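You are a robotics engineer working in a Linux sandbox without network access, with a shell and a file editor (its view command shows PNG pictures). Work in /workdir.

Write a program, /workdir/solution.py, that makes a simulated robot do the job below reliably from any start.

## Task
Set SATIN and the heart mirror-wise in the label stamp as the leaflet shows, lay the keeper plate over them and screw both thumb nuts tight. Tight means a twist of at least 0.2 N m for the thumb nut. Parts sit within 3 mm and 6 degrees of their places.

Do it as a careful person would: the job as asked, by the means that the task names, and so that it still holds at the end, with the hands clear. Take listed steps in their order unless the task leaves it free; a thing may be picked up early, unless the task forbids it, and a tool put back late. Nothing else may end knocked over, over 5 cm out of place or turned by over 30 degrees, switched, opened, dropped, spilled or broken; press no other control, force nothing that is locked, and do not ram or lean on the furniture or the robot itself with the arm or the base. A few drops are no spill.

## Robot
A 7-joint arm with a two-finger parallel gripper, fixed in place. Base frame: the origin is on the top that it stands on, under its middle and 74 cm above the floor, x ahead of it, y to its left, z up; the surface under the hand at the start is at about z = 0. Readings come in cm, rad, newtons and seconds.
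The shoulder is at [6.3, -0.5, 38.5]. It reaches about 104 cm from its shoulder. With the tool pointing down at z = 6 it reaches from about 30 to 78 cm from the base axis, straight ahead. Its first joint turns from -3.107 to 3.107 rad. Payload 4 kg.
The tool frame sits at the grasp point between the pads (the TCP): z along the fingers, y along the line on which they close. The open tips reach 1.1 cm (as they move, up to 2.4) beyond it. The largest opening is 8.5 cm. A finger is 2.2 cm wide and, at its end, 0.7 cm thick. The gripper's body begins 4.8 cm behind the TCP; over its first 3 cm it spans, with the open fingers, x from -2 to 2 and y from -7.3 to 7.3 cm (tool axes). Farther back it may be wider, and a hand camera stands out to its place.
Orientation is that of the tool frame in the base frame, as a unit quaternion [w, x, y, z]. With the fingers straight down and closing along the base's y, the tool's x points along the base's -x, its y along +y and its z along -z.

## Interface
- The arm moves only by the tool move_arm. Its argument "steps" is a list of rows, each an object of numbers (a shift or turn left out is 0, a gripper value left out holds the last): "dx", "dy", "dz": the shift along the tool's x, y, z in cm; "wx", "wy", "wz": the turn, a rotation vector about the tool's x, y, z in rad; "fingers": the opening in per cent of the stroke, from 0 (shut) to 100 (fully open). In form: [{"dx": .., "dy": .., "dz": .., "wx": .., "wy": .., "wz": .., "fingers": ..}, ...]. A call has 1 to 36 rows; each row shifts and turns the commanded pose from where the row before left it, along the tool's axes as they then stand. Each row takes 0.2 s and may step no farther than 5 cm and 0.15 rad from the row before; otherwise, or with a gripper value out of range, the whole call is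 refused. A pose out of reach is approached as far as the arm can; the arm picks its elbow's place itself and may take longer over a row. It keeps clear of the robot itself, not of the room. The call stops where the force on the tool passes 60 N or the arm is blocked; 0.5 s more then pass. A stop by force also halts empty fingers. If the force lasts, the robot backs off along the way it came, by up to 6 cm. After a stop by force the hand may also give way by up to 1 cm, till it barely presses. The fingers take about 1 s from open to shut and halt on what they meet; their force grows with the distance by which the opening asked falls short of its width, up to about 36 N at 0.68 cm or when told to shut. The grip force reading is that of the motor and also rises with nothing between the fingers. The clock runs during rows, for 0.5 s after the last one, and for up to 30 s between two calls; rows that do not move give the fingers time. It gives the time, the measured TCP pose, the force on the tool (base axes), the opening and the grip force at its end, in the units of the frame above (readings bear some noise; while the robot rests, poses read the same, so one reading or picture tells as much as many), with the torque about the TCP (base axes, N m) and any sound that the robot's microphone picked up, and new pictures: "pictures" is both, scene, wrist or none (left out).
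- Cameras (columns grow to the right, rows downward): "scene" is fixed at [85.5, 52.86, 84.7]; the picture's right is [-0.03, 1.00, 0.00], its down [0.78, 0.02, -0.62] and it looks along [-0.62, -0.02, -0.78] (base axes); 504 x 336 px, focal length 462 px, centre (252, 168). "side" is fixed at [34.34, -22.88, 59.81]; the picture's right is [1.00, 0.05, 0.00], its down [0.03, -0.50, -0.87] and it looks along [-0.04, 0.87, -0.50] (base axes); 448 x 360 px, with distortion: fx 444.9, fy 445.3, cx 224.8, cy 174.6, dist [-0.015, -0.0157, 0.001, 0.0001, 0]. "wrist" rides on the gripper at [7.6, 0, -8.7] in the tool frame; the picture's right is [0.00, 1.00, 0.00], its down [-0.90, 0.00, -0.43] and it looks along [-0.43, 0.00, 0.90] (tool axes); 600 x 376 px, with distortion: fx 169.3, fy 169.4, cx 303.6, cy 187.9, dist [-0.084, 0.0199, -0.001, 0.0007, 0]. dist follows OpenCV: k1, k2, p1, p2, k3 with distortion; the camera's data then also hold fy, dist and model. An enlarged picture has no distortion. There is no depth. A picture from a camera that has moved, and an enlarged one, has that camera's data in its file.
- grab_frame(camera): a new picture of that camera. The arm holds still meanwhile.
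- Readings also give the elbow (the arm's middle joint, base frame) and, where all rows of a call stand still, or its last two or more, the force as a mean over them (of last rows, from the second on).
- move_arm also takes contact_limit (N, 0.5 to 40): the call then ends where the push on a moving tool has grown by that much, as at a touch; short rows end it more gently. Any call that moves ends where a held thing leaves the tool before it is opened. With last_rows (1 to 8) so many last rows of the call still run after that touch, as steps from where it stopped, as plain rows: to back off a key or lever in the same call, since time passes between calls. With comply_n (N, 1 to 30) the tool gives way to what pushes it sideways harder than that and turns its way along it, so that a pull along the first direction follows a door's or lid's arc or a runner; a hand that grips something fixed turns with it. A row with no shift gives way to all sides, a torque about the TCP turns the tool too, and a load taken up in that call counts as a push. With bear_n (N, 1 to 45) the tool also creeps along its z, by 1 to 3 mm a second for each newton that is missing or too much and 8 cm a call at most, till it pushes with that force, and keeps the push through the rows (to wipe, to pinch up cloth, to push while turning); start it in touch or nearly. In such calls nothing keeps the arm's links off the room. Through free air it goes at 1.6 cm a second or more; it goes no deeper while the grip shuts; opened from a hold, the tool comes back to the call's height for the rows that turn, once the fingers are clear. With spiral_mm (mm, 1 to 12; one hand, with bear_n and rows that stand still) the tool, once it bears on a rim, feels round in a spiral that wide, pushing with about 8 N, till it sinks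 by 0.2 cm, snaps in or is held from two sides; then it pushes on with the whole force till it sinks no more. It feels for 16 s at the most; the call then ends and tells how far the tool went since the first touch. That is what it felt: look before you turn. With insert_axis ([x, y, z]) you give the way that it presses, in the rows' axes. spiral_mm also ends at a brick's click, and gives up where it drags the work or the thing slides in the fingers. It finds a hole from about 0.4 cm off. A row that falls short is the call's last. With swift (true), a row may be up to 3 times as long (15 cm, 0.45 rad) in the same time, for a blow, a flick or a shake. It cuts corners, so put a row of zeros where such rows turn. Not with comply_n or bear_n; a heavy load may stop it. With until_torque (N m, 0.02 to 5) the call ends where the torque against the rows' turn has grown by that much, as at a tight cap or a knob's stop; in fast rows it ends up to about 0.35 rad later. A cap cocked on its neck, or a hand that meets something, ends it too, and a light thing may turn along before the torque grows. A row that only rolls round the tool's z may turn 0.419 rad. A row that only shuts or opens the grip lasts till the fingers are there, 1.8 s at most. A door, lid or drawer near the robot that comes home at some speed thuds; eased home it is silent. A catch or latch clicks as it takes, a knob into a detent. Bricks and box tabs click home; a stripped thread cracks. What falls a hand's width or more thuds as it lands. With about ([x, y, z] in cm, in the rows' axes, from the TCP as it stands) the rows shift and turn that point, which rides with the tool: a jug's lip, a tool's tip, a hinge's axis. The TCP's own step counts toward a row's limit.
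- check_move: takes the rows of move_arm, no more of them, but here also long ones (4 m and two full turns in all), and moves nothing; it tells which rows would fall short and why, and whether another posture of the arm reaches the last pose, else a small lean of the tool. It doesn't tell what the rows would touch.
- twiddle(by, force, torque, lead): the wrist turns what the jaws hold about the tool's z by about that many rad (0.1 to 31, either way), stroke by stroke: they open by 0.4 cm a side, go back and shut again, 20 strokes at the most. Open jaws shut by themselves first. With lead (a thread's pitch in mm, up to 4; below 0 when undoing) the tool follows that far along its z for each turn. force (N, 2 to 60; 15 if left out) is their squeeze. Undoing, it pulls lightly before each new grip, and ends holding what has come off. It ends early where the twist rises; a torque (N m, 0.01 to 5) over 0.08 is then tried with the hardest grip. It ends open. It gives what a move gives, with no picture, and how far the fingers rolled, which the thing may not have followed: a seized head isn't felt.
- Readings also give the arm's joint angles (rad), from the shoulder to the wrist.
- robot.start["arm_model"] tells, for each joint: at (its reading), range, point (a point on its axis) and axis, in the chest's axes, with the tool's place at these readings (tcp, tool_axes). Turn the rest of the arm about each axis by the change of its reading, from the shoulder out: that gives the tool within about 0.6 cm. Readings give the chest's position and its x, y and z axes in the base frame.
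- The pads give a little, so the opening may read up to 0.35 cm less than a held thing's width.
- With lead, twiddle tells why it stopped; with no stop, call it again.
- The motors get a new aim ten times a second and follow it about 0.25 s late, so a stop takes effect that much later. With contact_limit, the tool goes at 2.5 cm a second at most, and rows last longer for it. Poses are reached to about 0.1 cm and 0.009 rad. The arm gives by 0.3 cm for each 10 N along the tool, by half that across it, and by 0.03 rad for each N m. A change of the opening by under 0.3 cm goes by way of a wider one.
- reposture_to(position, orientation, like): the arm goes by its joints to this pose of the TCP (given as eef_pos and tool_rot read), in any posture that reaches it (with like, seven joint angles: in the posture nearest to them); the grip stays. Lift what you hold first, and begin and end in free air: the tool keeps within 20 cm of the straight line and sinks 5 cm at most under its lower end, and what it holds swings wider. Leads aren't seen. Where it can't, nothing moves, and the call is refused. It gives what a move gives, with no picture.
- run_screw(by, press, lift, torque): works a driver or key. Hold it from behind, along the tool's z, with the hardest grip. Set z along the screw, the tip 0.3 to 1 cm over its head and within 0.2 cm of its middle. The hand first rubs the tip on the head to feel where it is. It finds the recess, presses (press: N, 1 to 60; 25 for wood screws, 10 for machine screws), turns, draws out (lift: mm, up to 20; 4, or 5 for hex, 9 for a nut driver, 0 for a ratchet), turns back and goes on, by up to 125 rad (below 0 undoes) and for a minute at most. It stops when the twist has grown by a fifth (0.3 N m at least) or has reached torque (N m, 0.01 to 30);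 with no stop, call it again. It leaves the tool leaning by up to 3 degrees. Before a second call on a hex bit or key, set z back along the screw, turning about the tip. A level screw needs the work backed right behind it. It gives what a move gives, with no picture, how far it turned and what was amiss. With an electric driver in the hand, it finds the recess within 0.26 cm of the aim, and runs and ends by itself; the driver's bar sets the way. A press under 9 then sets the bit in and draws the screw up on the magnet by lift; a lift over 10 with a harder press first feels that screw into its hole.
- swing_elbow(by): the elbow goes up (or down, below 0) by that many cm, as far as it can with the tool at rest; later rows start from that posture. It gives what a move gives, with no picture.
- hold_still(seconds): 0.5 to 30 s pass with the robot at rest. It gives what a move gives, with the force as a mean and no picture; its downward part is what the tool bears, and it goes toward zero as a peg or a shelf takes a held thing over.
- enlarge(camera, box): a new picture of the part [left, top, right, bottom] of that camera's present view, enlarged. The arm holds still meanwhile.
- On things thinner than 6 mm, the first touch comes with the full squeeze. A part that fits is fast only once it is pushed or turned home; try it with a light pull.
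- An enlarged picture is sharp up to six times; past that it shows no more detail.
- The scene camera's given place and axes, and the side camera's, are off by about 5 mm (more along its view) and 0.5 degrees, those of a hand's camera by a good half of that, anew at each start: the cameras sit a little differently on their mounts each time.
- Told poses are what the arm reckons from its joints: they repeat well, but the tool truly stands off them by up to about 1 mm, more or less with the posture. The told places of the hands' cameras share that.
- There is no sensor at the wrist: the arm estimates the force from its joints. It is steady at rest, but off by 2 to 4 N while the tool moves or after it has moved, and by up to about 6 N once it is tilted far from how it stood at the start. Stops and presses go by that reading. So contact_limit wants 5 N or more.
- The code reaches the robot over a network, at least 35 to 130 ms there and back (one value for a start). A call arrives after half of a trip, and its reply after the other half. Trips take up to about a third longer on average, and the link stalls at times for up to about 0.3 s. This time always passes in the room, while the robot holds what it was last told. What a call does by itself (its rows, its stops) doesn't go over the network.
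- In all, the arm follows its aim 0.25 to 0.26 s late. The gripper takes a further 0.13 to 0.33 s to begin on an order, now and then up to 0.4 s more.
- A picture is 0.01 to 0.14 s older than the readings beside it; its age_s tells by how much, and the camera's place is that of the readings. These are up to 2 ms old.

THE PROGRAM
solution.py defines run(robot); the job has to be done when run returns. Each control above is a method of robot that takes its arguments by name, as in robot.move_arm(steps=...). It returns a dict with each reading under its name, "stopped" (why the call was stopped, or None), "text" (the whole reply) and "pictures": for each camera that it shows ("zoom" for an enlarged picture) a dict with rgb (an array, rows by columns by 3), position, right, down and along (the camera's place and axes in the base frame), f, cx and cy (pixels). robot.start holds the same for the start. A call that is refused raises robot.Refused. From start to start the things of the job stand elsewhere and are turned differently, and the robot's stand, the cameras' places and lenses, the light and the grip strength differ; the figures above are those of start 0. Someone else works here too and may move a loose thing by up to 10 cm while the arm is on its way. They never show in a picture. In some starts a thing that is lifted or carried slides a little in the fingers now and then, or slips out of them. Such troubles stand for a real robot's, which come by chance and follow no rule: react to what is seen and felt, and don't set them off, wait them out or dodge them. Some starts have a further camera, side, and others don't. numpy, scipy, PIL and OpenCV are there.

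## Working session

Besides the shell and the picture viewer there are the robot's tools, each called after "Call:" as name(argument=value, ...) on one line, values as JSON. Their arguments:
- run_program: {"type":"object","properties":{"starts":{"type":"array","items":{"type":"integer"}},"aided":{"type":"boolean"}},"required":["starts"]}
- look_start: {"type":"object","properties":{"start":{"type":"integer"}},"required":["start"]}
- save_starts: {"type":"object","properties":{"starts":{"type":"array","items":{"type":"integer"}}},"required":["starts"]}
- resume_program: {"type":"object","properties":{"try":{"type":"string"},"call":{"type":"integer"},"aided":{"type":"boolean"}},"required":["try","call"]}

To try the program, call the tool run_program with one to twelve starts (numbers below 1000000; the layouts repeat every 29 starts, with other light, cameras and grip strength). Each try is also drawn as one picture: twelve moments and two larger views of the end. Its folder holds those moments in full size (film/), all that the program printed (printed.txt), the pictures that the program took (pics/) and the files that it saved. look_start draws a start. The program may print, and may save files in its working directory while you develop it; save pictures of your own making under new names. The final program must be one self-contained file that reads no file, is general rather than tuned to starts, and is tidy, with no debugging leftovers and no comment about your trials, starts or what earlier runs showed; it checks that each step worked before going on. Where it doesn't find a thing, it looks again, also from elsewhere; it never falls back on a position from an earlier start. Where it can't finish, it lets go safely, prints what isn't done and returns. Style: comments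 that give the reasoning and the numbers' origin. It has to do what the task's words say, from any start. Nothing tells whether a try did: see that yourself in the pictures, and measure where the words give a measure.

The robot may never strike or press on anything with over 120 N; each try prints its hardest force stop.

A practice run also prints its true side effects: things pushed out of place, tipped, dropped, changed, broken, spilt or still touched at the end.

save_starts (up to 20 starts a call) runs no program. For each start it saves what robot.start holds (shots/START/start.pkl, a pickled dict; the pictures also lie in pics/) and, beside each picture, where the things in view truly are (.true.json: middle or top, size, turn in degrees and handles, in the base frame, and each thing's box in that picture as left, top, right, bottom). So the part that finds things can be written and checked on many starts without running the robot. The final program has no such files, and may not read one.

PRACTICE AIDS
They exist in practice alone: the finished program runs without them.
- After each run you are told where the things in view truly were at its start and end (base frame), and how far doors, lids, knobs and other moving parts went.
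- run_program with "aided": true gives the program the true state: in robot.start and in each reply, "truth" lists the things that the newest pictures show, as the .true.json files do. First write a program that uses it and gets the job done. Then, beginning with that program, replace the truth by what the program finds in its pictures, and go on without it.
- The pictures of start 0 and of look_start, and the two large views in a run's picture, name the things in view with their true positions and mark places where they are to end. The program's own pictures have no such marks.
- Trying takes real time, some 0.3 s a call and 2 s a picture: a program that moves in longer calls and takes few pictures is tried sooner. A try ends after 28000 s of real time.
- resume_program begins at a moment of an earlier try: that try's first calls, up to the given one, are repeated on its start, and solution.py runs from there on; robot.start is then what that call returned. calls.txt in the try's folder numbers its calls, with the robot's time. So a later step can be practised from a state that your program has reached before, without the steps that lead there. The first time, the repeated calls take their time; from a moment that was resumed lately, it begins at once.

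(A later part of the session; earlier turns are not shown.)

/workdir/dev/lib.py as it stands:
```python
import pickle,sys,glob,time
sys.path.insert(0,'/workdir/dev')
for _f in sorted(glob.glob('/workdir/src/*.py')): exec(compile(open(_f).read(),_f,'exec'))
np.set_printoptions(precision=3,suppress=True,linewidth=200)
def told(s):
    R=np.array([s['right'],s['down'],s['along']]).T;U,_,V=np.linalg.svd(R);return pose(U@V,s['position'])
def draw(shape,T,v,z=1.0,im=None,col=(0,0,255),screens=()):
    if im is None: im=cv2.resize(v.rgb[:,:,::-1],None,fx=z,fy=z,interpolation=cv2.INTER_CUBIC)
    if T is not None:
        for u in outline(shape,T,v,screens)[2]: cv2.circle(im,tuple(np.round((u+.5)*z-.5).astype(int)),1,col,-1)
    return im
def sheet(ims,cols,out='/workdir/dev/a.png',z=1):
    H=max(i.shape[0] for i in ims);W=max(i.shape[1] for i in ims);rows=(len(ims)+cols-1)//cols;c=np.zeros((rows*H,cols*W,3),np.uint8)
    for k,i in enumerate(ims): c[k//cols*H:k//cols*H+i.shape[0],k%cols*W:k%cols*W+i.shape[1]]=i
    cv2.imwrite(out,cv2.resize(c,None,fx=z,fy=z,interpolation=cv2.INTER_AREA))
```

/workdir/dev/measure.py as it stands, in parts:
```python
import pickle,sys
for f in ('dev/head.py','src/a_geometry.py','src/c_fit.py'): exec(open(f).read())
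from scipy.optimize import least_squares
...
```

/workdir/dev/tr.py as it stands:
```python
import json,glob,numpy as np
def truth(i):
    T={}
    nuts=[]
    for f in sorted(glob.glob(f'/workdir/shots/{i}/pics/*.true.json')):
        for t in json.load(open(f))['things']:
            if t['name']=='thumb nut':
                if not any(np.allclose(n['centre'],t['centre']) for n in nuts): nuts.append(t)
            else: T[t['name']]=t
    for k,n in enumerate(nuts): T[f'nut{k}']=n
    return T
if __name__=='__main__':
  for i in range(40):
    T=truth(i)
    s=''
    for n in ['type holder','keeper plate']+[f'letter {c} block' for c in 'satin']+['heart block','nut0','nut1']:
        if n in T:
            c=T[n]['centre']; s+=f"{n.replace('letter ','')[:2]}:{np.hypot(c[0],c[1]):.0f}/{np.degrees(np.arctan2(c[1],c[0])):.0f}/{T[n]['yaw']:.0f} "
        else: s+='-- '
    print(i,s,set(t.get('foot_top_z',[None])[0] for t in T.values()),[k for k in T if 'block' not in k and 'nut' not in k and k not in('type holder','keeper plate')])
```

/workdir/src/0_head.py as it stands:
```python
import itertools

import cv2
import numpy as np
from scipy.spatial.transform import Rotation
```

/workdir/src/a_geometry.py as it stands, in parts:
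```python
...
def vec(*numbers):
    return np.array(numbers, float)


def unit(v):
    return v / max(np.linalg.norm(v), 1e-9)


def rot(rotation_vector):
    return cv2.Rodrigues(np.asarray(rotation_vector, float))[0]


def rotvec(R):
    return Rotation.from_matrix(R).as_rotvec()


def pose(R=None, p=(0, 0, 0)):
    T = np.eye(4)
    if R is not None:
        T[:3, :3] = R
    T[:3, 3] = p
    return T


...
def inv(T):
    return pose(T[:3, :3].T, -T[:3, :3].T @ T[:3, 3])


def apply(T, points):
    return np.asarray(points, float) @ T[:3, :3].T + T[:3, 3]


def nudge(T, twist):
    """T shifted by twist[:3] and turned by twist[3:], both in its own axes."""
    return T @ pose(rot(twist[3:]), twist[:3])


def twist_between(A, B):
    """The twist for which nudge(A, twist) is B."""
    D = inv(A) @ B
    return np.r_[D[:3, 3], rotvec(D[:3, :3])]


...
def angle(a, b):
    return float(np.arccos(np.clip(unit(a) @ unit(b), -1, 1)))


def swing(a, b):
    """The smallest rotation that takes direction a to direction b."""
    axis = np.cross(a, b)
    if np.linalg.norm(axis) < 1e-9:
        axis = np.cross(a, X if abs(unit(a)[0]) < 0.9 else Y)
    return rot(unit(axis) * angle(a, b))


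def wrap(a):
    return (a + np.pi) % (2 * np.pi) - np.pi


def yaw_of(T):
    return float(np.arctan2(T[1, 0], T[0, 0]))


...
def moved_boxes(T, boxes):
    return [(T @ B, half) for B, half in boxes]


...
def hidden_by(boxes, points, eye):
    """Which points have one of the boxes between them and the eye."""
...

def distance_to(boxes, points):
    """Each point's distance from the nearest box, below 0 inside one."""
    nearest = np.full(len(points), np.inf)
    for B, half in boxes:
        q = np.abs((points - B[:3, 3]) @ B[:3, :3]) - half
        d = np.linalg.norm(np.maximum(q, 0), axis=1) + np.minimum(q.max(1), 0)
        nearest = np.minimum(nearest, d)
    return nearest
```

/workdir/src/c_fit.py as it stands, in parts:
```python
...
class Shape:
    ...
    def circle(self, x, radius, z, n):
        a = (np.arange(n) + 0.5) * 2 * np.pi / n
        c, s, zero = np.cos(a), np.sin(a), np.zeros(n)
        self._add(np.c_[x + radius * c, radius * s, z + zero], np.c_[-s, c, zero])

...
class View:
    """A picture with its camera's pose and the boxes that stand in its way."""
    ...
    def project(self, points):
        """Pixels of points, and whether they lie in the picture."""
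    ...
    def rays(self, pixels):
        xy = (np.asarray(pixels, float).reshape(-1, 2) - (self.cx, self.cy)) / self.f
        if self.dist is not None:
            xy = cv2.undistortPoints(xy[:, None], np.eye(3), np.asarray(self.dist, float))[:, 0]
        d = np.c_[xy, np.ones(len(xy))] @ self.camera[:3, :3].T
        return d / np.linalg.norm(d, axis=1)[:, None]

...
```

View /workdir/start0/pics/000_scene.png

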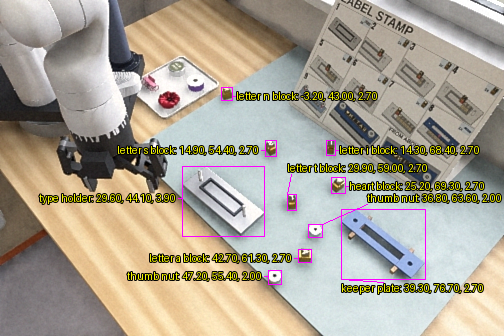

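View /workdir/start0/pics/000_wrist.png

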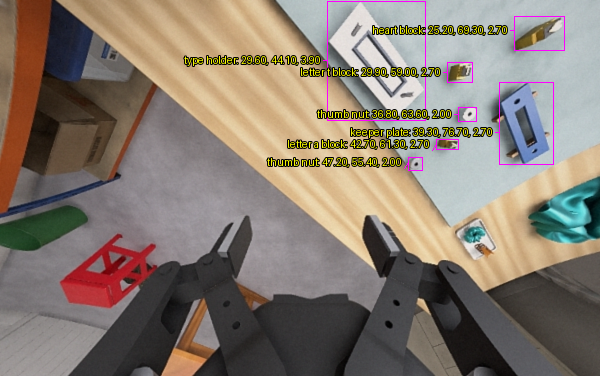

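```bash
cd /workdir; python3 -c "
import pickle,numpy as np
s=pickle.load(open('shots/0/start.pkl','rb'))
for k,v in s.items():
    if k=='pictures':
        for c,p in v.items(): print(c,{a:(b.shape if a=='rgb' else b) for a,b in p.items()})
    else: print(k,repr(v)[:1500])
"; cat shots/0/pics/000_scene.true.json | head -c 1800; echo; python3 dev/tr.py | head -29; cat runs/008_start3/calls.txt | head -8
```

```text
stopped None
text 'clock: 0.0\neef_pos: [44.44, 31.25, 27.64]\ntool_rot: [0.0, 0.0, 1.0, 0.0]\nforce: [0.0, 0.0, 0.0]\ntorque: [0.0, 0.0, 0.0]\ngrip_width: 8.51\ngrasp_force: 0.0\njoint angles: [0.532, 0.574, -0.236, 1.525, 0.145, 1.059, 2.339]\nelbow: [25.8, 11.0, 73.9]\nchest position: [-0.01, -0.04, 38.47]\nchest axes: [[1.0, -0.0002, 0.0], [0.0002, 1.0, 0.0], [0.0, 0.0, 1.0]]'
clock 0.0
eef_pos [44.44, 31.25, 27.64]
tool_rot [0.0, 0.0, 1.0, 0.0]
force [0.0, 0.0, 0.0]
torque [0.0, 0.0, 0.0]
grip_width 8.51
grasp_force 0.0
joint angles [0.532, 0.574, -0.236, 1.525, 0.145, 1.059, 2.339]
elbow [25.8, 11.0, 73.9]
chest position [-0.01, -0.04, 38.47]
chest axes [[1.0, -0.0002, 0.0], [0.0002, 1.0, 0.0], [0.0, 0.0, 1.0]]
scene {'position': array([85.5 , 52.86, 84.7 ]), 'right': array([-0.0309,  0.9995,  0.    ]), 'down': array([ 0.7837,  0.0242, -0.6206]), 'along': array([-0.6203, -0.0192, -0.7841]), 'f': 461.6, 'cx': 252.0, 'cy': 168.0, 'age_s': 0.129, 'rgb': (336, 504, 3)}
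wrist {'position': array([36.98, 31.18, 36.37]), 'right': array([ 0.e+00,  1.e+00, -9.e-04]), 'down': array([9.027e-01, 3.000e-04, 4.302e-01]), 'along': array([ 4.302e-01, -8.000e-04, -9.027e-01]), 'f': 169.3, 'cx': 303.6, 'cy': 187.9, 'fy': 169.4, 'dist': array([-0.084 ,  0.0199, -0.001 ,  0.0007,  0.    ]), 'model': 'radial', 'age_s': 0.128, 'rgb': (376, 600, 3)}
side {'position': array([ 34.34, -22.88,  59.81]), 'right': array([0.9987, 0.0517, 0.    ]), 'down': array([ 0.0257, -0.4965, -0.8676]), 'along': array([-0.0449,  0.8665, -0.4972]), 'f': 444.9, 'cx': 224.8, 'cy': 174.6, 'fy': 445.3, 'dist': array([-0.015 , -0.0157,  0.001 ,  0.0001,  0.    ]), 'model': 'radial', 'age_s': 0.135, 'rgb': (360, 448, 3)}
arm_model {'at': [0.5325, 0.57352, -0.23475, 1.52612, 0.14521, 1.05907, 2.33926], 'range': [[-3.05433, 3.05433], [-2.19911, 2.19911], [-3.05433, 3.05433], [0.03491, 2.53073], [-3.05433, 3.05433], [-2.04204, 2.04204], [-3.05433, 3.05433]], 'point': [[6.0, 0.0, -12.83], [6.27, -0.46, 0.0], [16.43, 4.78, 17.68], [25.84, 11.05, 35.43], [38.05, 24.59, 25.3], [44.46, 31.24, 20.12], [44.45, 31.26, 3.37]], 'axis': [[0.0, 0.0, 1.0], [-0.5077, 0.8615, 0.0], [-0.4675, -0.2755, -0.84], [-0.6622, 0.7387, 0.1263], [-0.606, -0.6269, 0.4896], [-0.7189, 0.6951, 0.0001], [0.0001, -0.0001, 1.0]], 'slides': [False, False, False, False, False, False, False], 'tcp': [44.44, 31.26, -10.83], 'tool_axes': [[-1.0, 0.0, 0.0001], [0.0, 1.0, 0.0001], [-0.0001, 0.0001, -1.0]]}
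{"time_s": 0.0, "things": [{"name": "type holder", "centre": [29.6, 44.1, 3.9], "size": [18.0, 7.0, 5.4], "yaw": -132.0, "tilt": 0, "foot_top_z": [1.2, 6.6], "box": [182, 166, 264, 236]}, {"name": "letter s block", "centre": [14.9, 54.4, 2.7], "size": [1.6, 2.4, 3.0], "yaw": 123.0, "tilt": 0, "foot_top_z": [1.2, 4.3], "box": [265, 140, 276, 156]}, {"name": "letter a block", "centre": [42.7, 61.3, 2.7], "size": [1.6, 2.4, 3.0], "yaw": -1.0, "tilt": 0, "foot_top_z": [1.2, 4.3], "box": [298, 249, 311, 262]}, {"name": "letter t block", "centre": [29.9, 59.0, 2.7], "size": [1.6, 2.4, 3.0], "yaw": 96.0, "tilt": 0, "foot_top_z": [1.2, 4.3], "box": [287, 194, 296, 210]}, {"name": "letter i block", "centre": [14.3, 68.4, 2.7], "size": [1.6, 2.4, 3.0], "yaw": 89.0, "tilt": 0, "foot_top_z": [1.2, 4.3], "box": [326, 140, 335, 155]}, {"name": "letter n block", "centre": [-3.2, 43.0, 2.7], "size": [1.6, 2.4, 3.0], "yaw": -155.0, "tilt": 0, "foot_top_z": [1.2, 4.3], "box": [221, 87, 232, 100]}, {"name": "heart block", "centre": [25.2, 69.3, 2.7], "size": [1.6, 2.4, 3.0], "yaw": 41.0, "tilt": 0, "foot_top_z": [1.2, 4.3], "box": [331, 177, 345, 193]}, {"name": "keeper plate", "centre": [39.3, 76.7, 2.7], "size": [17.2, 4.6, 0.5], "yaw": 45.0, "tilt": 0, "foot_top_z": [2.4, 2.9], "box": [341, 209, 425, 279]}, {"name": "thumb nut", "centre": [36.8, 63.6, 2.0], "size": [2.6, 2.6, 1.6], "yaw": 99.0, "tilt": 0, "foot_top_z": [1.2, 2.8], "box": [308, 224, 322, 237]}, {"name": "thumb nut", "centre": [47.2, 55.4, 2.0], "size": [2.6, 2.6, 1.6], "yaw": 60.0, "tilt": 0, "foot_top_z": [1.2, 2.8], "box": [268, 270, 281, 284]}]}
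0 ty:53/56/-132 ke:86/63/45 s :56/75/123 a :75/55/-1 t :66/63/96 i :70/78/89 n :43/94/-155 he:74/70/41 nu:73/60/99 nu:73/50/60  {1.2, 2.4} []
1 ty:36/12/136 ke:41/-19/-135 s :70/29/-162 a :46/-2/133 t :61/9/-94 i :79/24/-26 n :43/22/41 he:67/17/82 nu:49/-17/31 nu:46/12/-46  {0.9, 1.2, 2.4, 0.0} ['stamp leaflet', 'stamp kit board']
2 ty:57/21/160 ke:46/-7/-135 s :67/9/87 a :77/15/154 t :57/-0/100 i :76/23/-164 n :43/1/27 he:84/28/-67 nu:33/-11/23 nu:42/14/167  {0.0, 1.2, 2.4} ['stamp kit board']
3 ty:56/15/97 ke:80/26/-1 s :59/49/-25 a :70/18/-156 t :69/34/90 i :52/38/22 n :72/38/90 he:61/31/137 nu:75/11/159 nu:73/16/-38  {0.8, 1.2, 2.4, 0.0} ['stamp kit board', 'stamp leaflet']
4 ty:39/24/-162 ke:37/-3/-90 s :29/38/-116 a :66/53/-132 t :58/56/84 i :68/45/-35 n :57/40/119 he:64/42/77 nu:44/-11/-173 nu:18/-21/82  {None, 1.2, 2.4} ['red scrunchie']
5 ty:41/13/155 ke:41/-21/-135 s :53/17/77 a :34/-15/72 t :84/20/-157 i :60/24/2 n :77/17/23 he:67/4/-103 nu:59/-5/-68 nu:26/-11/95  {0.0, 1.2, 2.4} ['stamp kit board', 'stamp leaflet']
6 ty:48/4/-135 ke:40/-21/-135 s :75/9/178 a :64/15/43 t :84/14/111 i :71/26/-146 n :42/16/-172 he:58/26/2 nu:60/-2/-8 nu:24/-31/86  {0.0, 1.2, 2.4} ['stamp leaflet', 'stamp kit board']
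7 ty:59/40/79 ke:81/27/0 s :32/38/69 a :50/21/9 t :56/50/-124 i :64/27/178 n :44/64/146 he:47/44/32 nu:77/22/141 nu:55/17/-138  {0.0, 1.2, 2.4, None, 0.4} ['stamp kit board', 'stamp leaflet', 'ribbon reel', 'red scrunchie', 'order tray']
8 ty:52/22/-80 ke:80/25/-2 s :29/47/64 a :50/36/-26 t :70/34/-118 i :46/48/133 n :55/53/-157 he:38/49/-129 nu:77/12/-40 nu:84/11/158  {0.0, 1.2, 2.4, None, 0.4} ['stamp kit board', 'stamp leaflet', 'ribbon reel', 'red scrunchie']
9 ty:47/17/147 ke:46/-7/-135 s :70/10/157 a :82/28/-78 t :60/20/-160 i :74/27/94 n :64/17/169 he:77/13/-168 nu:75/8/165 nu:58/-8/143  {0.0, 1.2, 2.4} ['stamp kit board']
10 ty:52/17/83 ke:86/17/-1 s :47/34/-113 a :36/48/-171 t :66/27/-26 i :68/32/-19 n :52/43/131 he:42/17/15 nu:82/8/33 nu:60/13/-116  {-0.1, 1.2, 2.4, 0.0, 0.4, None} ['ribbon reel', 'hair pin tin', 'order tray', 'red scrunchie', 'pink hair claw', 'left window handle']
11 ty:66/80/-146 ke:83/67/45 s :60/61/-127 a :75/55/107 t :57/93/92 i :55/72/-98 n :44/103/98 he:43/84/-85 nu:66/59/171 nu:88/72/-75  {1.2, 2.4} []
12 ty:56/-2/-39 ke:37/-31/-135 s :72/6/-22 a :70/15/-97 t :62/16/-62 i :60/28/97 n :33/4/-96 he:70/22/-168 nu:52/-16/3 nu:26/3/20  {None, 1.2, 2.4, 0.0, 0.4} ['red scrunchie', 'ribbon reel', 'stamp kit board', 'order tray', 'pink hair claw']
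13 ty:49/34/107 ke:73/31/0 s :28/53/-117 a :66/27/68 t :34/41/-152 i :50/61/58 n :65/42/-124 he:34/83/85 nu:60/17/-134 nu:78/34/60  {0.0, 1.2, 2.4} ['stamp kit board']
14 ty:50/25/31 ke:45/-8/-134 s :65/13/81 a :70/12/-91 t :70/19/-59 i :79/12/28 n :67/29/-154 he:76/24/101 nu:66/4/-155 nu:57/-8/-89  {0.0, 1.2, 2.4} ['stamp kit board', 'stamp leaflet']
15 ty:61/2/129 ke:47/-7/-135 s :62/22/-16 a :74/31/54 t :54/27/165 i :83/11/-1 n :58/-5/167 he:67/25/100 nu:74/6/13 nu:32/-16/-62  {1.2, 2.4} []
16 ty:46/34/174 ke:81/27/0 s :37/47/-12 a :59/19/99 t :31/50/-50 i :51/63/-160 n :60/41/158 he:68/22/-104 nu:84/32/-137 nu:66/17/124  {1.2, 2.4} []
17 ty:56/15/0 ke:80/25/2 s :50/28/-68 a :47/45/179 t :68/20/167 i :65/35/-23 n :37/42/35 he:51/53/-15 nu:58/34/-140 nu:88/29/167  {0.0, 1.2, 2.4, None, 0.4} ['stamp kit board', 'stamp leaflet', 'red scrunchie', 'ribbon reel']
18 ty:64/-6/-67 ke:81/-18/-45 s :41/11/39 a :38/-8/-101 t :34/-6/75 i :57/11/176 n :58/-28/-70 he:36/22/-132 nu:69/-26/121 nu:49/-18/147  {0.0, 1.2, 2.4} ['stamp kit board']
19 ty:65/21/-7 ke:83/22/0 s :48/39/129 a :56/49/-133 t :58/36/-56 i :48/57/-81 n :42/36/103 he:50/34/-26 nu:81/9/163 nu:67/12/-55  {0.0, 1.2, 2.4, None, 0.4} ['stamp kit board', 'stamp leaflet', 'ribbon reel', 'red scrunchie']
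20 ty:75/22/44 ke:53/1/-132 s :62/29/-34 a :76/15/145 t :94/19/-157 i :71/12/144 n :75/32/-132 he:51/19/-112 nu:76/6/59 nu:42/-4/-66  {0.0, 1.2, 2.4, None} ['stamp leaflet', 'stamp kit board', 'satin scarf', 'teal scrunchie']
21 ty:54/19/-176 ke:73/30/1 s :51/65/45 a :47/73/-104 t :39/31/171 i :57/43/70 n :52/30/31 he:55/50/58 nu:75/23/141 nu:41/28/-83  {0.0, 1.2, 2.4, None, 0.4} ['stamp leaflet', 'stamp kit board', 'ribbon reel', 'red scrunchie']
22 ty:65/21/74 ke:82/21/-2 s :70/34/51 a :49/24/179 t :55/34/115 i :60/40/-73 n :44/36/-160 he:58/28/-12 nu:77/11/-126 nu:90/13/-153  {1.2, 2.4} []
23 ty:67/57/-83 ke:86/63/45 s :45/96/72 a :77/50/-33 t :43/79/-63 i :71/68/-23 n :64/68/114 he:32/85/-44 nu:50/54/-165 nu:69/74/76  {0.0, 1.2, 2.4} []
24 ty:58/-2/-99 ke:39/-19/-136 s :64/25/-28 a :81/18/-105 t :47/22/-154 i :67/29/77 n :54/22/-94 he:50/18/-91 nu:30/-31/-104 nu:48/-18/-55  {0.0, 1.2, 2.4} ['stamp kit board', 'stamp leaflet']
25 ty:57/10/-65 ke:84/21/0 s :38/60/73 a :70/34/-95 t :47/54/-82 i :43/39/106 n :47/35/-100 he:32/53/9 nu:58/28/108 nu:77/33/-10  {0.8, 0.0, 2.4, 1.2} ['stamp kit board']
26 ty:60/48/179 ke:80/26/-1 s :50/56/133 a :73/24/-109 t :46/26/-41 i :42/67/-144 n :50/34/112 he:45/48/128 nu:55/17/105 nu:65/17/95  {0.0, 1.2, 2.4} ['stamp kit board', 'stamp leaflet']
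27 ty:63/-9/17 ke:81/-18/-45 s :58/-0/115 a :75/-11/85 t :43/14/46 i :54/7/97 n :44/-9/-19 he:35/-15/-35 nu:85/-28/160 nu:76/-30/125  {1.2, 2.4} []
28 ty:62/13/58 ke:46/-7/-135 s :68/28/125 a :35/10/128 t :88/26/89 i :85/22/110 n :49/25/152 he:64/4/-160 nu:42/19/107 nu:50/20/-43  {0.0, 1.2, 2.4} ['stamp kit board', 'stamp leaflet']
1 3.7 s reposture_to
2 4.5 s move_arm
3 5.3 s move_arm
4 6.1 s move_arm
5 6.9 s move_arm
6 7.7 s move_arm
7 8.5 s move_arm
8 9.3 s move_arm
```

```bash
cd /workdir; df -h . | tail -1; cat > /tmp/c.py <<'E'
exec(open('/workdir/dev/lib.py').read())
for i in range(0,40,4):
    s=pickle.load(open(f'shots/{i}/start.pkl','rb'))
    w,x,y,z=s['tool_rot'];T=pose(Rotation.from_quat([x,y,z,w]).as_matrix(),s['eef_pos'])
    p=s['pictures']['wrist'];M=inv(T)@told(p)
    print(i,s['eef_pos'],s['tool_rot'],s['chest position'],M[:3,3],M[:3,2],p['f'],p['cx'],p['cy'],s['joint angles'][4]+s['joint angles'][6],list(s['pictures']))
S=pickle.load(open('runs/007_start6/shots.pkl','rb'))
for s in S[:6]:
    print(s['tag'],{k:(v.shape if k=='rgb' else v) for k,v in s.items() if k in('rgb','f','cx','cy','age_s','p')},Rotation.from_matrix(s['R']).as_quat())
E
python3 /tmp/c.py; head -c 2500 runs/008_start3/printed.txt
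```

```text
/dev/vda        252G  1.7G   80G   3% /
0 [44.44, 31.25, 27.64] [0.0, 0.0, 1.0, 0.0] [-0.01, -0.04, 38.47] [ 7.46 -0.07 -8.73] [-0.43  -0.001  0.903] 169.3 303.6 187.9 2.484 ['scene', 'wrist', 'side']
4 [19.46, 37.15, 35.33] [0.0, 0.0, 1.0, 0.0] [-0.0, -0.02, 38.48] [ 7.69  0.15 -8.71] [-0.43   0.002  0.903] 169.3 303.6 187.9 1.92 ['scene', 'wrist', 'side']
8 [38.71, 38.07, 30.03] [0.0, 0.0, 1.0, 0.001] [-0.0, 0.01, 38.48] [ 7.51   0.077 -8.7  ] [-0.433 -0.003  0.902] 169.3 303.6 187.9 2.2960000000000003 ['scene', 'wrist', 'side']
12 [46.22, 21.59, 25.85] [0.0, 0.0, 1.0, 0.0] [0.01, -0.0, 38.47] [ 7.65 -0.14 -8.7 ] [-0.43  -0.001  0.903] 169.3 303.6 187.9 2.6809999999999996 ['scene', 'wrist', 'side']
16 [51.97, 9.02, 33.91] [0.0, 0.0, 1.0, 0.0] [0.01, 0.0, 38.49] [ 7.67  0.18 -8.7 ] [-0.43   0.001  0.903] 169.3 303.6 187.9 3.0229999999999997 ['scene', 'wrist', 'side']
20 [53.89, -7.01, 32.14] [0.0, -0.001, 1.0, 0.0] [0.0, -0.01, 38.46] [ 7.76  -0.114 -8.72 ] [-0.429  0.002  0.903] 169.3 303.6 187.9 -3.051 ['scene', 'wrist', 'side']
24 [45.15, 8.78, 36.4] [0.0, 0.0, 1.0, 0.0] [-0.0, 0.01, 38.49] [ 7.82  0.   -8.72] [-0.43   0.001  0.903] 169.3 303.6 187.9 2.921 ['scene', 'wrist', 'side']
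28 [53.76, 7.78, 27.5] [0.0, 0.0, 1.0, 0.0] [-0.01, -0.01, 38.47] [ 7.44  0.01 -8.73] [-0.431 -0.001  0.902] 169.3 303.6 187.9 3.0839999999999996 ['scene', 'wrist', 'side']
32 [54.3, 14.25, 29.93] [0.0, 0.0, 1.0, 0.0] [0.0, -0.01, 38.46] [ 7.51  0.13 -8.73] [-0.43   0.001  0.903] 169.3 303.6 187.9 2.94 ['scene', 'wrist', 'side']
36 [38.3, 30.98, 29.64] [0.0, 0.001, 1.0, 0.0] [0.0, 0.0, 38.49] [ 7.44  -0.105 -8.7  ] [-0.43   0.002  0.903] 169.3 303.6 187.9 2.384 ['scene', 'wrist', 'side']
survey {'f': 169.3, 'cx': 303.6, 'cy': 187.9, 'age_s': 0.052, 'rgb': (376, 600, 3), 'p': array([ 51.79, -20.08,  34.  ])} [ 0.948 -0.199  0.242  0.052]
survey {'f': 169.3, 'cx': 303.6, 'cy': 187.9, 'age_s': 0.03, 'rgb': (376, 600, 3), 'p': array([55.8 ,  4.09, 34.05])} [ 0.968  0.041  0.248 -0.009]
survey {'f': 169.3, 'cx': 303.6, 'cy': 187.9, 'age_s': 0.027, 'rgb': (376, 600, 3), 'p': array([47.65, 27.65, 34.11])} [ 0.927  0.281  0.237 -0.07 ]
holder {'f': 497.2, 'cx': 304.0, 'cy': 121.9, 'age_s': 0.023, 'rgb': (377, 600, 3), 'p': array([50.69,  0.91, 11.95])} [ 0.924 -0.382  0.     0.001]
holder {'f': 497.2, 'cx': 300.8, 'cy': 121.9, 'age_s': 0.036, 'rgb': (377, 600, 3), 'p': array([45.46,  6.27, 11.97])} [ 0.38   0.925 -0.004 -0.002]
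holder {'f': 499.9, 'cx': 302.5, 'cy': 121.6, 'age_s': 0.031, 'rgb': (377, 600, 3), 'p': array([45.47,  0.94, 12.02])} [-0.38   0.925  0.002 -0.003]
None [54.08 14.45  3.  ]
7.04 29.7 [-0.2, 1.2, 0.9]
[0.7, -0.2, 1.3] [-0.4, 1.7, -14.1] [-0.29, -0.01, 0.09] 7.04
[{'name': 'type holder', 'centre': [54.1, 14.4, 5.2], 'size': [18.0, 7.0, 5.4], 'yaw': 96.0, 'tilt': 1, 'foot_top_z': [2.3, 8.0]}]
stopped in row 1: the force on the tool changed by as much as was asked; the commanded pose now lies on the row's line, as far along as the tool got [50.1  22.44  3.21]
```

```bash
cd /workdir; python3 - <<'E'
import re
s=open('src/a_geometry.py').read()
i=s.index('def distance_to')
s=s[:i]+'''def distance_to(boxes, points):
    """Each point's distance from the nearest box, below 0 inside one."""
    if not boxes:
        return np.full(len(points), np.inf)
    frames, halves = (np.array(column) for column in zip(*boxes))
    q = np.abs((points - frames[:, None, :3, 3]) @ frames[:, :3, :3]) - halves[:, None]
    return (np.linalg.norm(np.maximum(q, 0), axis=2) + np.minimum(q.max(2), 0)).min(0)


class Mishap(Exception):
    """A step went wrong in a way that a new look and a new try may mend."""


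class Stuck(Exception):
    """The job can't be taken any further."""


'''
open('src/a_geometry.py','w').write(s)
E
cat > src/b_hand.py <<'E'
# ---------------------------------------------------------------- the hand
# All in the tool frame. The sizes are the data sheet's, or were taken from pictures of the hand.

FULL_OPENING = 8.5
CAMERA_AXES = Rotation.from_matrix(np.c_[(0, 1, 0), (-0.9027, 0, -0.4303), (-0.4303, 0, 0.9027)]).as_matrix()
CAMERA_PLACE = vec(7.6, 0, -8.7)


def tip_reach(width):
    """How far the fingertips stand beyond the TCP: they swing on 5.7 cm links as they close."""
    return min(2.4, np.sqrt(5.7 ** 2 - (width / 2 - 0.51) ** 2) - 3.2)


@functools.lru_cache(maxsize=64)
def hand_spheres(width):
    """Balls that fill the hand and wrist at an opening, as rows of x, y, z and radius.
    Those of the pads are true to size; the larger ones include up to 0.5 cm to spare."""
    h, t = width / 2, tip_reach(width)
    balls = [(0, 0, -10.5, 4.6), (0, 0, -15, 4.9), (0, 0, -20, 5.1), (0, 0, -25.5, 5.3), (0, 0, -31, 6),
             (8.1, 0, -9.9, 2.3), (-4.8, 0, -9.5, 2.8)]
    for side in (-1, 1):
        for x, back in itertools.product((-1, -0.33, 0.33, 1), (0.1, 0.7, 1.4, 2.1)):
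            balls += [(x, side * (h + 0.1), t - back, 0.1), (x, side * (h + 0.6 + 0.15 * back), t - back, 0.1)]
        for x in (-0.5, 0.5):
            balls += [(x, side * (h + 0.95), t - 3.3, 0.9), (x, side * (h + 2.2), t - 5.2, 1.3),
                      (x, side * (0.45 * h + 4), t - 7.6, 1.7), (x, side * 2.2, -6.9, 2)]
        balls.append((6, side * 2.7, -15, 2.8))
    return np.array(balls)


def hand_screens(width):
    """Boxes round what the wrist camera sees of the hand."""
    h, t = width / 2, tip_reach(width)
    boxes = [box((0, 0, -8.3), (2.1, 7.3, 4))]
    for side in (-1, 1):
        boxes += [box((0, side * (h + 0.45), t - 1.9), (1.22, 0.55, 2.05)),
                  box((0, side * (h + 1.6), t - 4.9), (1.7, 1.9, 2.2))]
    return boxes


E
cat > src/f_arm.py <<'E'
# ---------------------------------------------------------------- the arm

UPPER_ARM, FOREARM, HAND_LENGTH = 42.08, 31.43, 30.95   # between the joints of robot.start["arm_model"]
WRIST_SPAN = (26.0, 71.3)    # shoulder to wrist, just inside what the elbow's range allows
WRIST_BEND = 1.95            # the sixth joint ends at 2.04
DOWN = np.diag([1.0, -1.0, -1.0])
ROW_SHIFT, ROW_TURN, MOST_ROWS = 3.5, 0.14, 36
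TOUCH = 9.0                  # N: well over the 2 to 4 N that the force reading errs by on the move


def rows_along(start, path, row_shift=ROW_SHIFT):
    """The rows of move_arm that lead from one pose through others in straight lines."""
    rows = []
    for goal in path:
        twist = twist_between(start, goal)
        n = int(np.ceil(max(np.linalg.norm(twist[:3]) / row_shift, np.linalg.norm(twist[3:]) / ROW_TURN, 1e-6)))
        for i in range(n):
            step = twist_between(nudge(start, twist * i / n), nudge(start, twist * (i + 1) / n))
            rows.append(dict(zip(("dx", "dy", "dz", "wx", "wy", "wz"), map(float, step))))
        start = goal
    return rows


class Arm:
    """The robot's controls in terms of poses. It keeps track of the commanded pose (aim), from
    which rows count, beside the measured one (tool)."""

    def __init__(self, robot):
        self.robot = robot
        start = robot.start
        chest = pose(np.array(start["chest axes"]).T, start["chest position"])
        joints = apply(chest, start["arm_model"]["point"])
        self.shoulder = vec(*joints[0, :2], joints[1, 2])
        self.lens = start["pictures"]["wrist"]
        self.mount = pose(CAMERA_AXES, CAMERA_PLACE)
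        self.roll = start["joint angles"][4] + start["joint angles"][6]
        self.take(start)

    def take(self, reply, aim=None):
        """Notes a reply. After a stop the robot counts from where the tool got to."""
        w, x, y, z = reply["tool_rot"]
        self.tool = pose(Rotation.from_quat((x, y, z, w)).as_matrix(), reply["eef_pos"])
        self.width, self.force = reply["grip_width"], vec(*reply["force"])
        self.aim = self.tool if aim is None or reply["stopped"] else aim
        self.roll += wrap(self.polar(self.tool)[5] - self.roll)
        self.reply = reply
        return reply["stopped"]

    # Poses as the arm sees them: bearing and distance from its first axis, height, the hand's
    # lean (two numbers), and its roll, which is 0 with the camera outward and the last joint centred.

    def polar(self, T):
        dx, dy = T[:2, 3] - self.shoulder[:2]
        bearing = np.arctan2(dy, dx)
        R = rot(-Z * bearing) @ T[:3, :3]
        lean = swing(-Z, R[:, 2])
        return vec(bearing, np.hypot(dx, dy), T[2, 3], *rotvec(lean)[:2], yaw_of(lean.T @ R))

    def cartesian(self, bearing, radius, z, lean_x, lean_y, roll):
        R = rot(Z * bearing) @ rot((lean_x, lean_y, 0)) @ rot(Z * roll) @ DOWN
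        return pose(R, (*(self.shoulder[:2] + radius * vec(np.cos(bearing), np.sin(bearing))), z))

    def radius(self, points):
        return np.linalg.norm(np.asarray(points)[..., :2] - self.shoulder[:2], axis=-1)

    def outward(self, point):
        return unit(vec(*(point[:2] - self.shoulder[:2]), 0))

    def reaches(self, T):
        """Whether the arm gets to a pose with its elbow up."""
        way = T[:3, 3] - HAND_LENGTH * T[:3, 2] - self.shoulder
        span = np.linalg.norm(way)
        if not WRIST_SPAN[0] < span < WRIST_SPAN[1] or np.hypot(*way[:2]) < 18:
            return False
        way /= span
        along = (UPPER_ARM ** 2 - FOREARM ** 2 + span ** 2) / (2 * span)
        elbow = along * way + np.sqrt(UPPER_ARM ** 2 - along ** 2) * unit(Z - way[2] * way)
        return angle(span * way - elbow, T[:3, 2]) < WRIST_BEND

    def strain(self, T):
        """A cost for awkward poses: a leaning hand, and a roll that the elbow has to help with."""
        _, _, _, lean_x, lean_y, roll = self.polar(T)
        beyond = max(abs(roll) - 2.0, 0)
        return 1.5 * lean_x ** 2 + lean_y ** 2 + 0.02 * roll ** 2 + beyond ** 2 * (0.3 + 3 * np.hypot(lean_x, lean_y))

    def fingers_at(self, opening):
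        return float(np.clip(100 * opening / FULL_OPENING, 0, 100))

    def follow(self, path, opening=None, **options):
        """Moves through the poses and comes to rest; returns why it stopped early, or None."""
        # Short rows end a guarded move more gently.
        rows = rows_along(self.aim, path, 1.0 if "contact_limit" in options else ROW_SHIFT) + [{}]
        if opening is not None:
            rows[0]["fingers"] = self.fingers_at(opening)
        for first in range(0, len(rows), MOST_ROWS):
            batch, aim = rows[first:first + MOST_ROWS], self.aim
            for row in batch:
                aim = nudge(aim, [row.get(key, 0.0) for key in ("dx", "dy", "dz", "wx", "wy", "wz")])
                self.roll += wrap(self.polar(aim)[5] - self.roll)
            if self.take(self.robot.move_arm(steps=[row or {"dz": 0.0} for row in batch], **options), aim):
                break
        return self.reply["stopped"]

    def falls_short(self, path):
        """Whether the robot itself says that it can't follow the first call's worth of a path."""
        rows = rows_along(self.aim, path)[:MOST_ROWS]
        return bool(rows) and "would fall short" in self.robot.check_move(steps=rows)

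    def grip(self, opening):
        """Sets the fingers and waits for them; 0 is the hardest grip."""
        rows = [{"fingers": self.fingers_at(opening)}]
        self.take(self.robot.move_arm(steps=rows), self.aim)

    def settle(self, goal, within, tries=5):
        """Brings the measured pose closer to a goal than one move does (0.1 cm), by aiming off.
        within holds the misses allowed, as a twist."""
        for _ in range(tries):
            miss = twist_between(self.tool, goal)
            if np.all(np.abs(miss) < within):
                return
            # Only what is out of bounds is mended, so that the rest stays as it is.
            if self.follow([nudge(self.aim, 0.8 * miss * (np.abs(miss) > 0.5 * within))]):
                return

    def picture(self, point=None, radius=None):
        """A wrist picture: all of it, or enlarged round a point."""
        box = None
        if point is not None:
            x, y, depth = apply(inv(self.tool @ self.mount), point)
            height, width = self.lens["rgb"].shape[:2]
            scale = self.lens["f"] / max(depth, 1.0)
            # Enlarging more than six times shows no more.
            half = vec(width, height) / 2 * np.clip(2 * radius * scale / height, 1 / 6, 0.98)
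            centre = np.clip(vec(x, y) * scale + (self.lens["cx"], self.lens["cy"]), half, (width, height) - half)
            box = [int(v) for v in np.r_[centre - half, centre + half]]
        if box:
            picture = self.robot.enlarge(camera="wrist", box=box)["pictures"]["zoom"]
        else:
            picture = self.robot.grab_frame(camera="wrist")["pictures"]["wrist"]
        # The picture's axes are told to more places than tool_rot is.
        tool = pose(told_camera(picture)[:3, :3] @ CAMERA_AXES.T, self.tool[:3, 3])
        view = View(picture, tool @ self.mount, moved_boxes(tool, hand_screens(self.width)))
        view.tool = tool
        return view


def told_camera(picture):
    axes = np.c_[picture["right"], picture["down"], picture["along"]]
    return pose(Rotation.from_matrix(axes).as_matrix(), picture["position"])


E
sed -i 's/^import itertools/import functools\nimport itertools/' src/0_head.py
cat > /tmp/c.py <<'E'
exec(open('/workdir/dev/lib.py').read())
S=pickle.load(open('runs/005_start0/shots.pkl','rb'))
print([(i,s['tag'],s['width'],round(s['f'])) for i,s in enumerate(S)])
print(S[6]['cx'],S[6]['cy'],S[6]['f'])
ims=[]
M=nudge(pose(CAMERA_AXES,CAMERA_PLACE),np.array([-0.22,-0.24,-0.33,.001,-.002,.001]))
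for s in S:
    if 'fing' in s['tag']:
        v=View(s,M,hand_screens(s['width']))
        im=np.ascontiguousarray(v.rgb[:,:,::-1]).copy()
        im=(255*(im/255.)**0.6).astype(np.uint8)
        for b in hand_spheres(s['width']):
            if b[2]>-8:
                u=v.project(b[:3])[0];cv2.circle(im,tuple(u.astype(int)),max(1,int(b[3]*v.scale(b[:3]))),(0,0,255),1)
        gx,gy=np.meshgrid(np.arange(0,600,6),np.arange(0,376,6));px=np.c_[gx.ravel(),gy.ravel()]
        h=hidden_by(v.screens,v.eye+40*v.rays(px),v.eye)
        for p in px[h]: im[p[1],p[0]]=(0,255,0)
        ims.append(im)
sheet(ims[:4],2)
E
python3 /tmp/c.py
```

```text
[(0, 'holder', 8.51, 169), (1, 'holder', 8.51, 416), (2, 'holder', 8.51, 169), (3, 'holder', 8.51, 416), (4, 'holder', 8.51, 169), (5, 'holder', 8.51, 416), (6, 'holder', 8.51, 169), (7, 'holder', 8.51, 414), (8, 'holder', 8.51, 169), (9, 'holder', 8.51, 416), (10, 'fingers', 8.51, 622), (11, 'fingers', 5.13, 622), (12, 'fingers', 2.53, 979), (13, 'fingers', 0.0, 979), (14, 'letter s block', 8.51, 994), (15, 'letter n block', 8.51, 1002), (16, 'letter t block', 8.51, 994), (17, 'letter i block', 8.51, 994), (18, 'letter a block', 8.51, 1002), (19, 'heart block', 8.51, 994)]
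303.6 187.9 169.3
```

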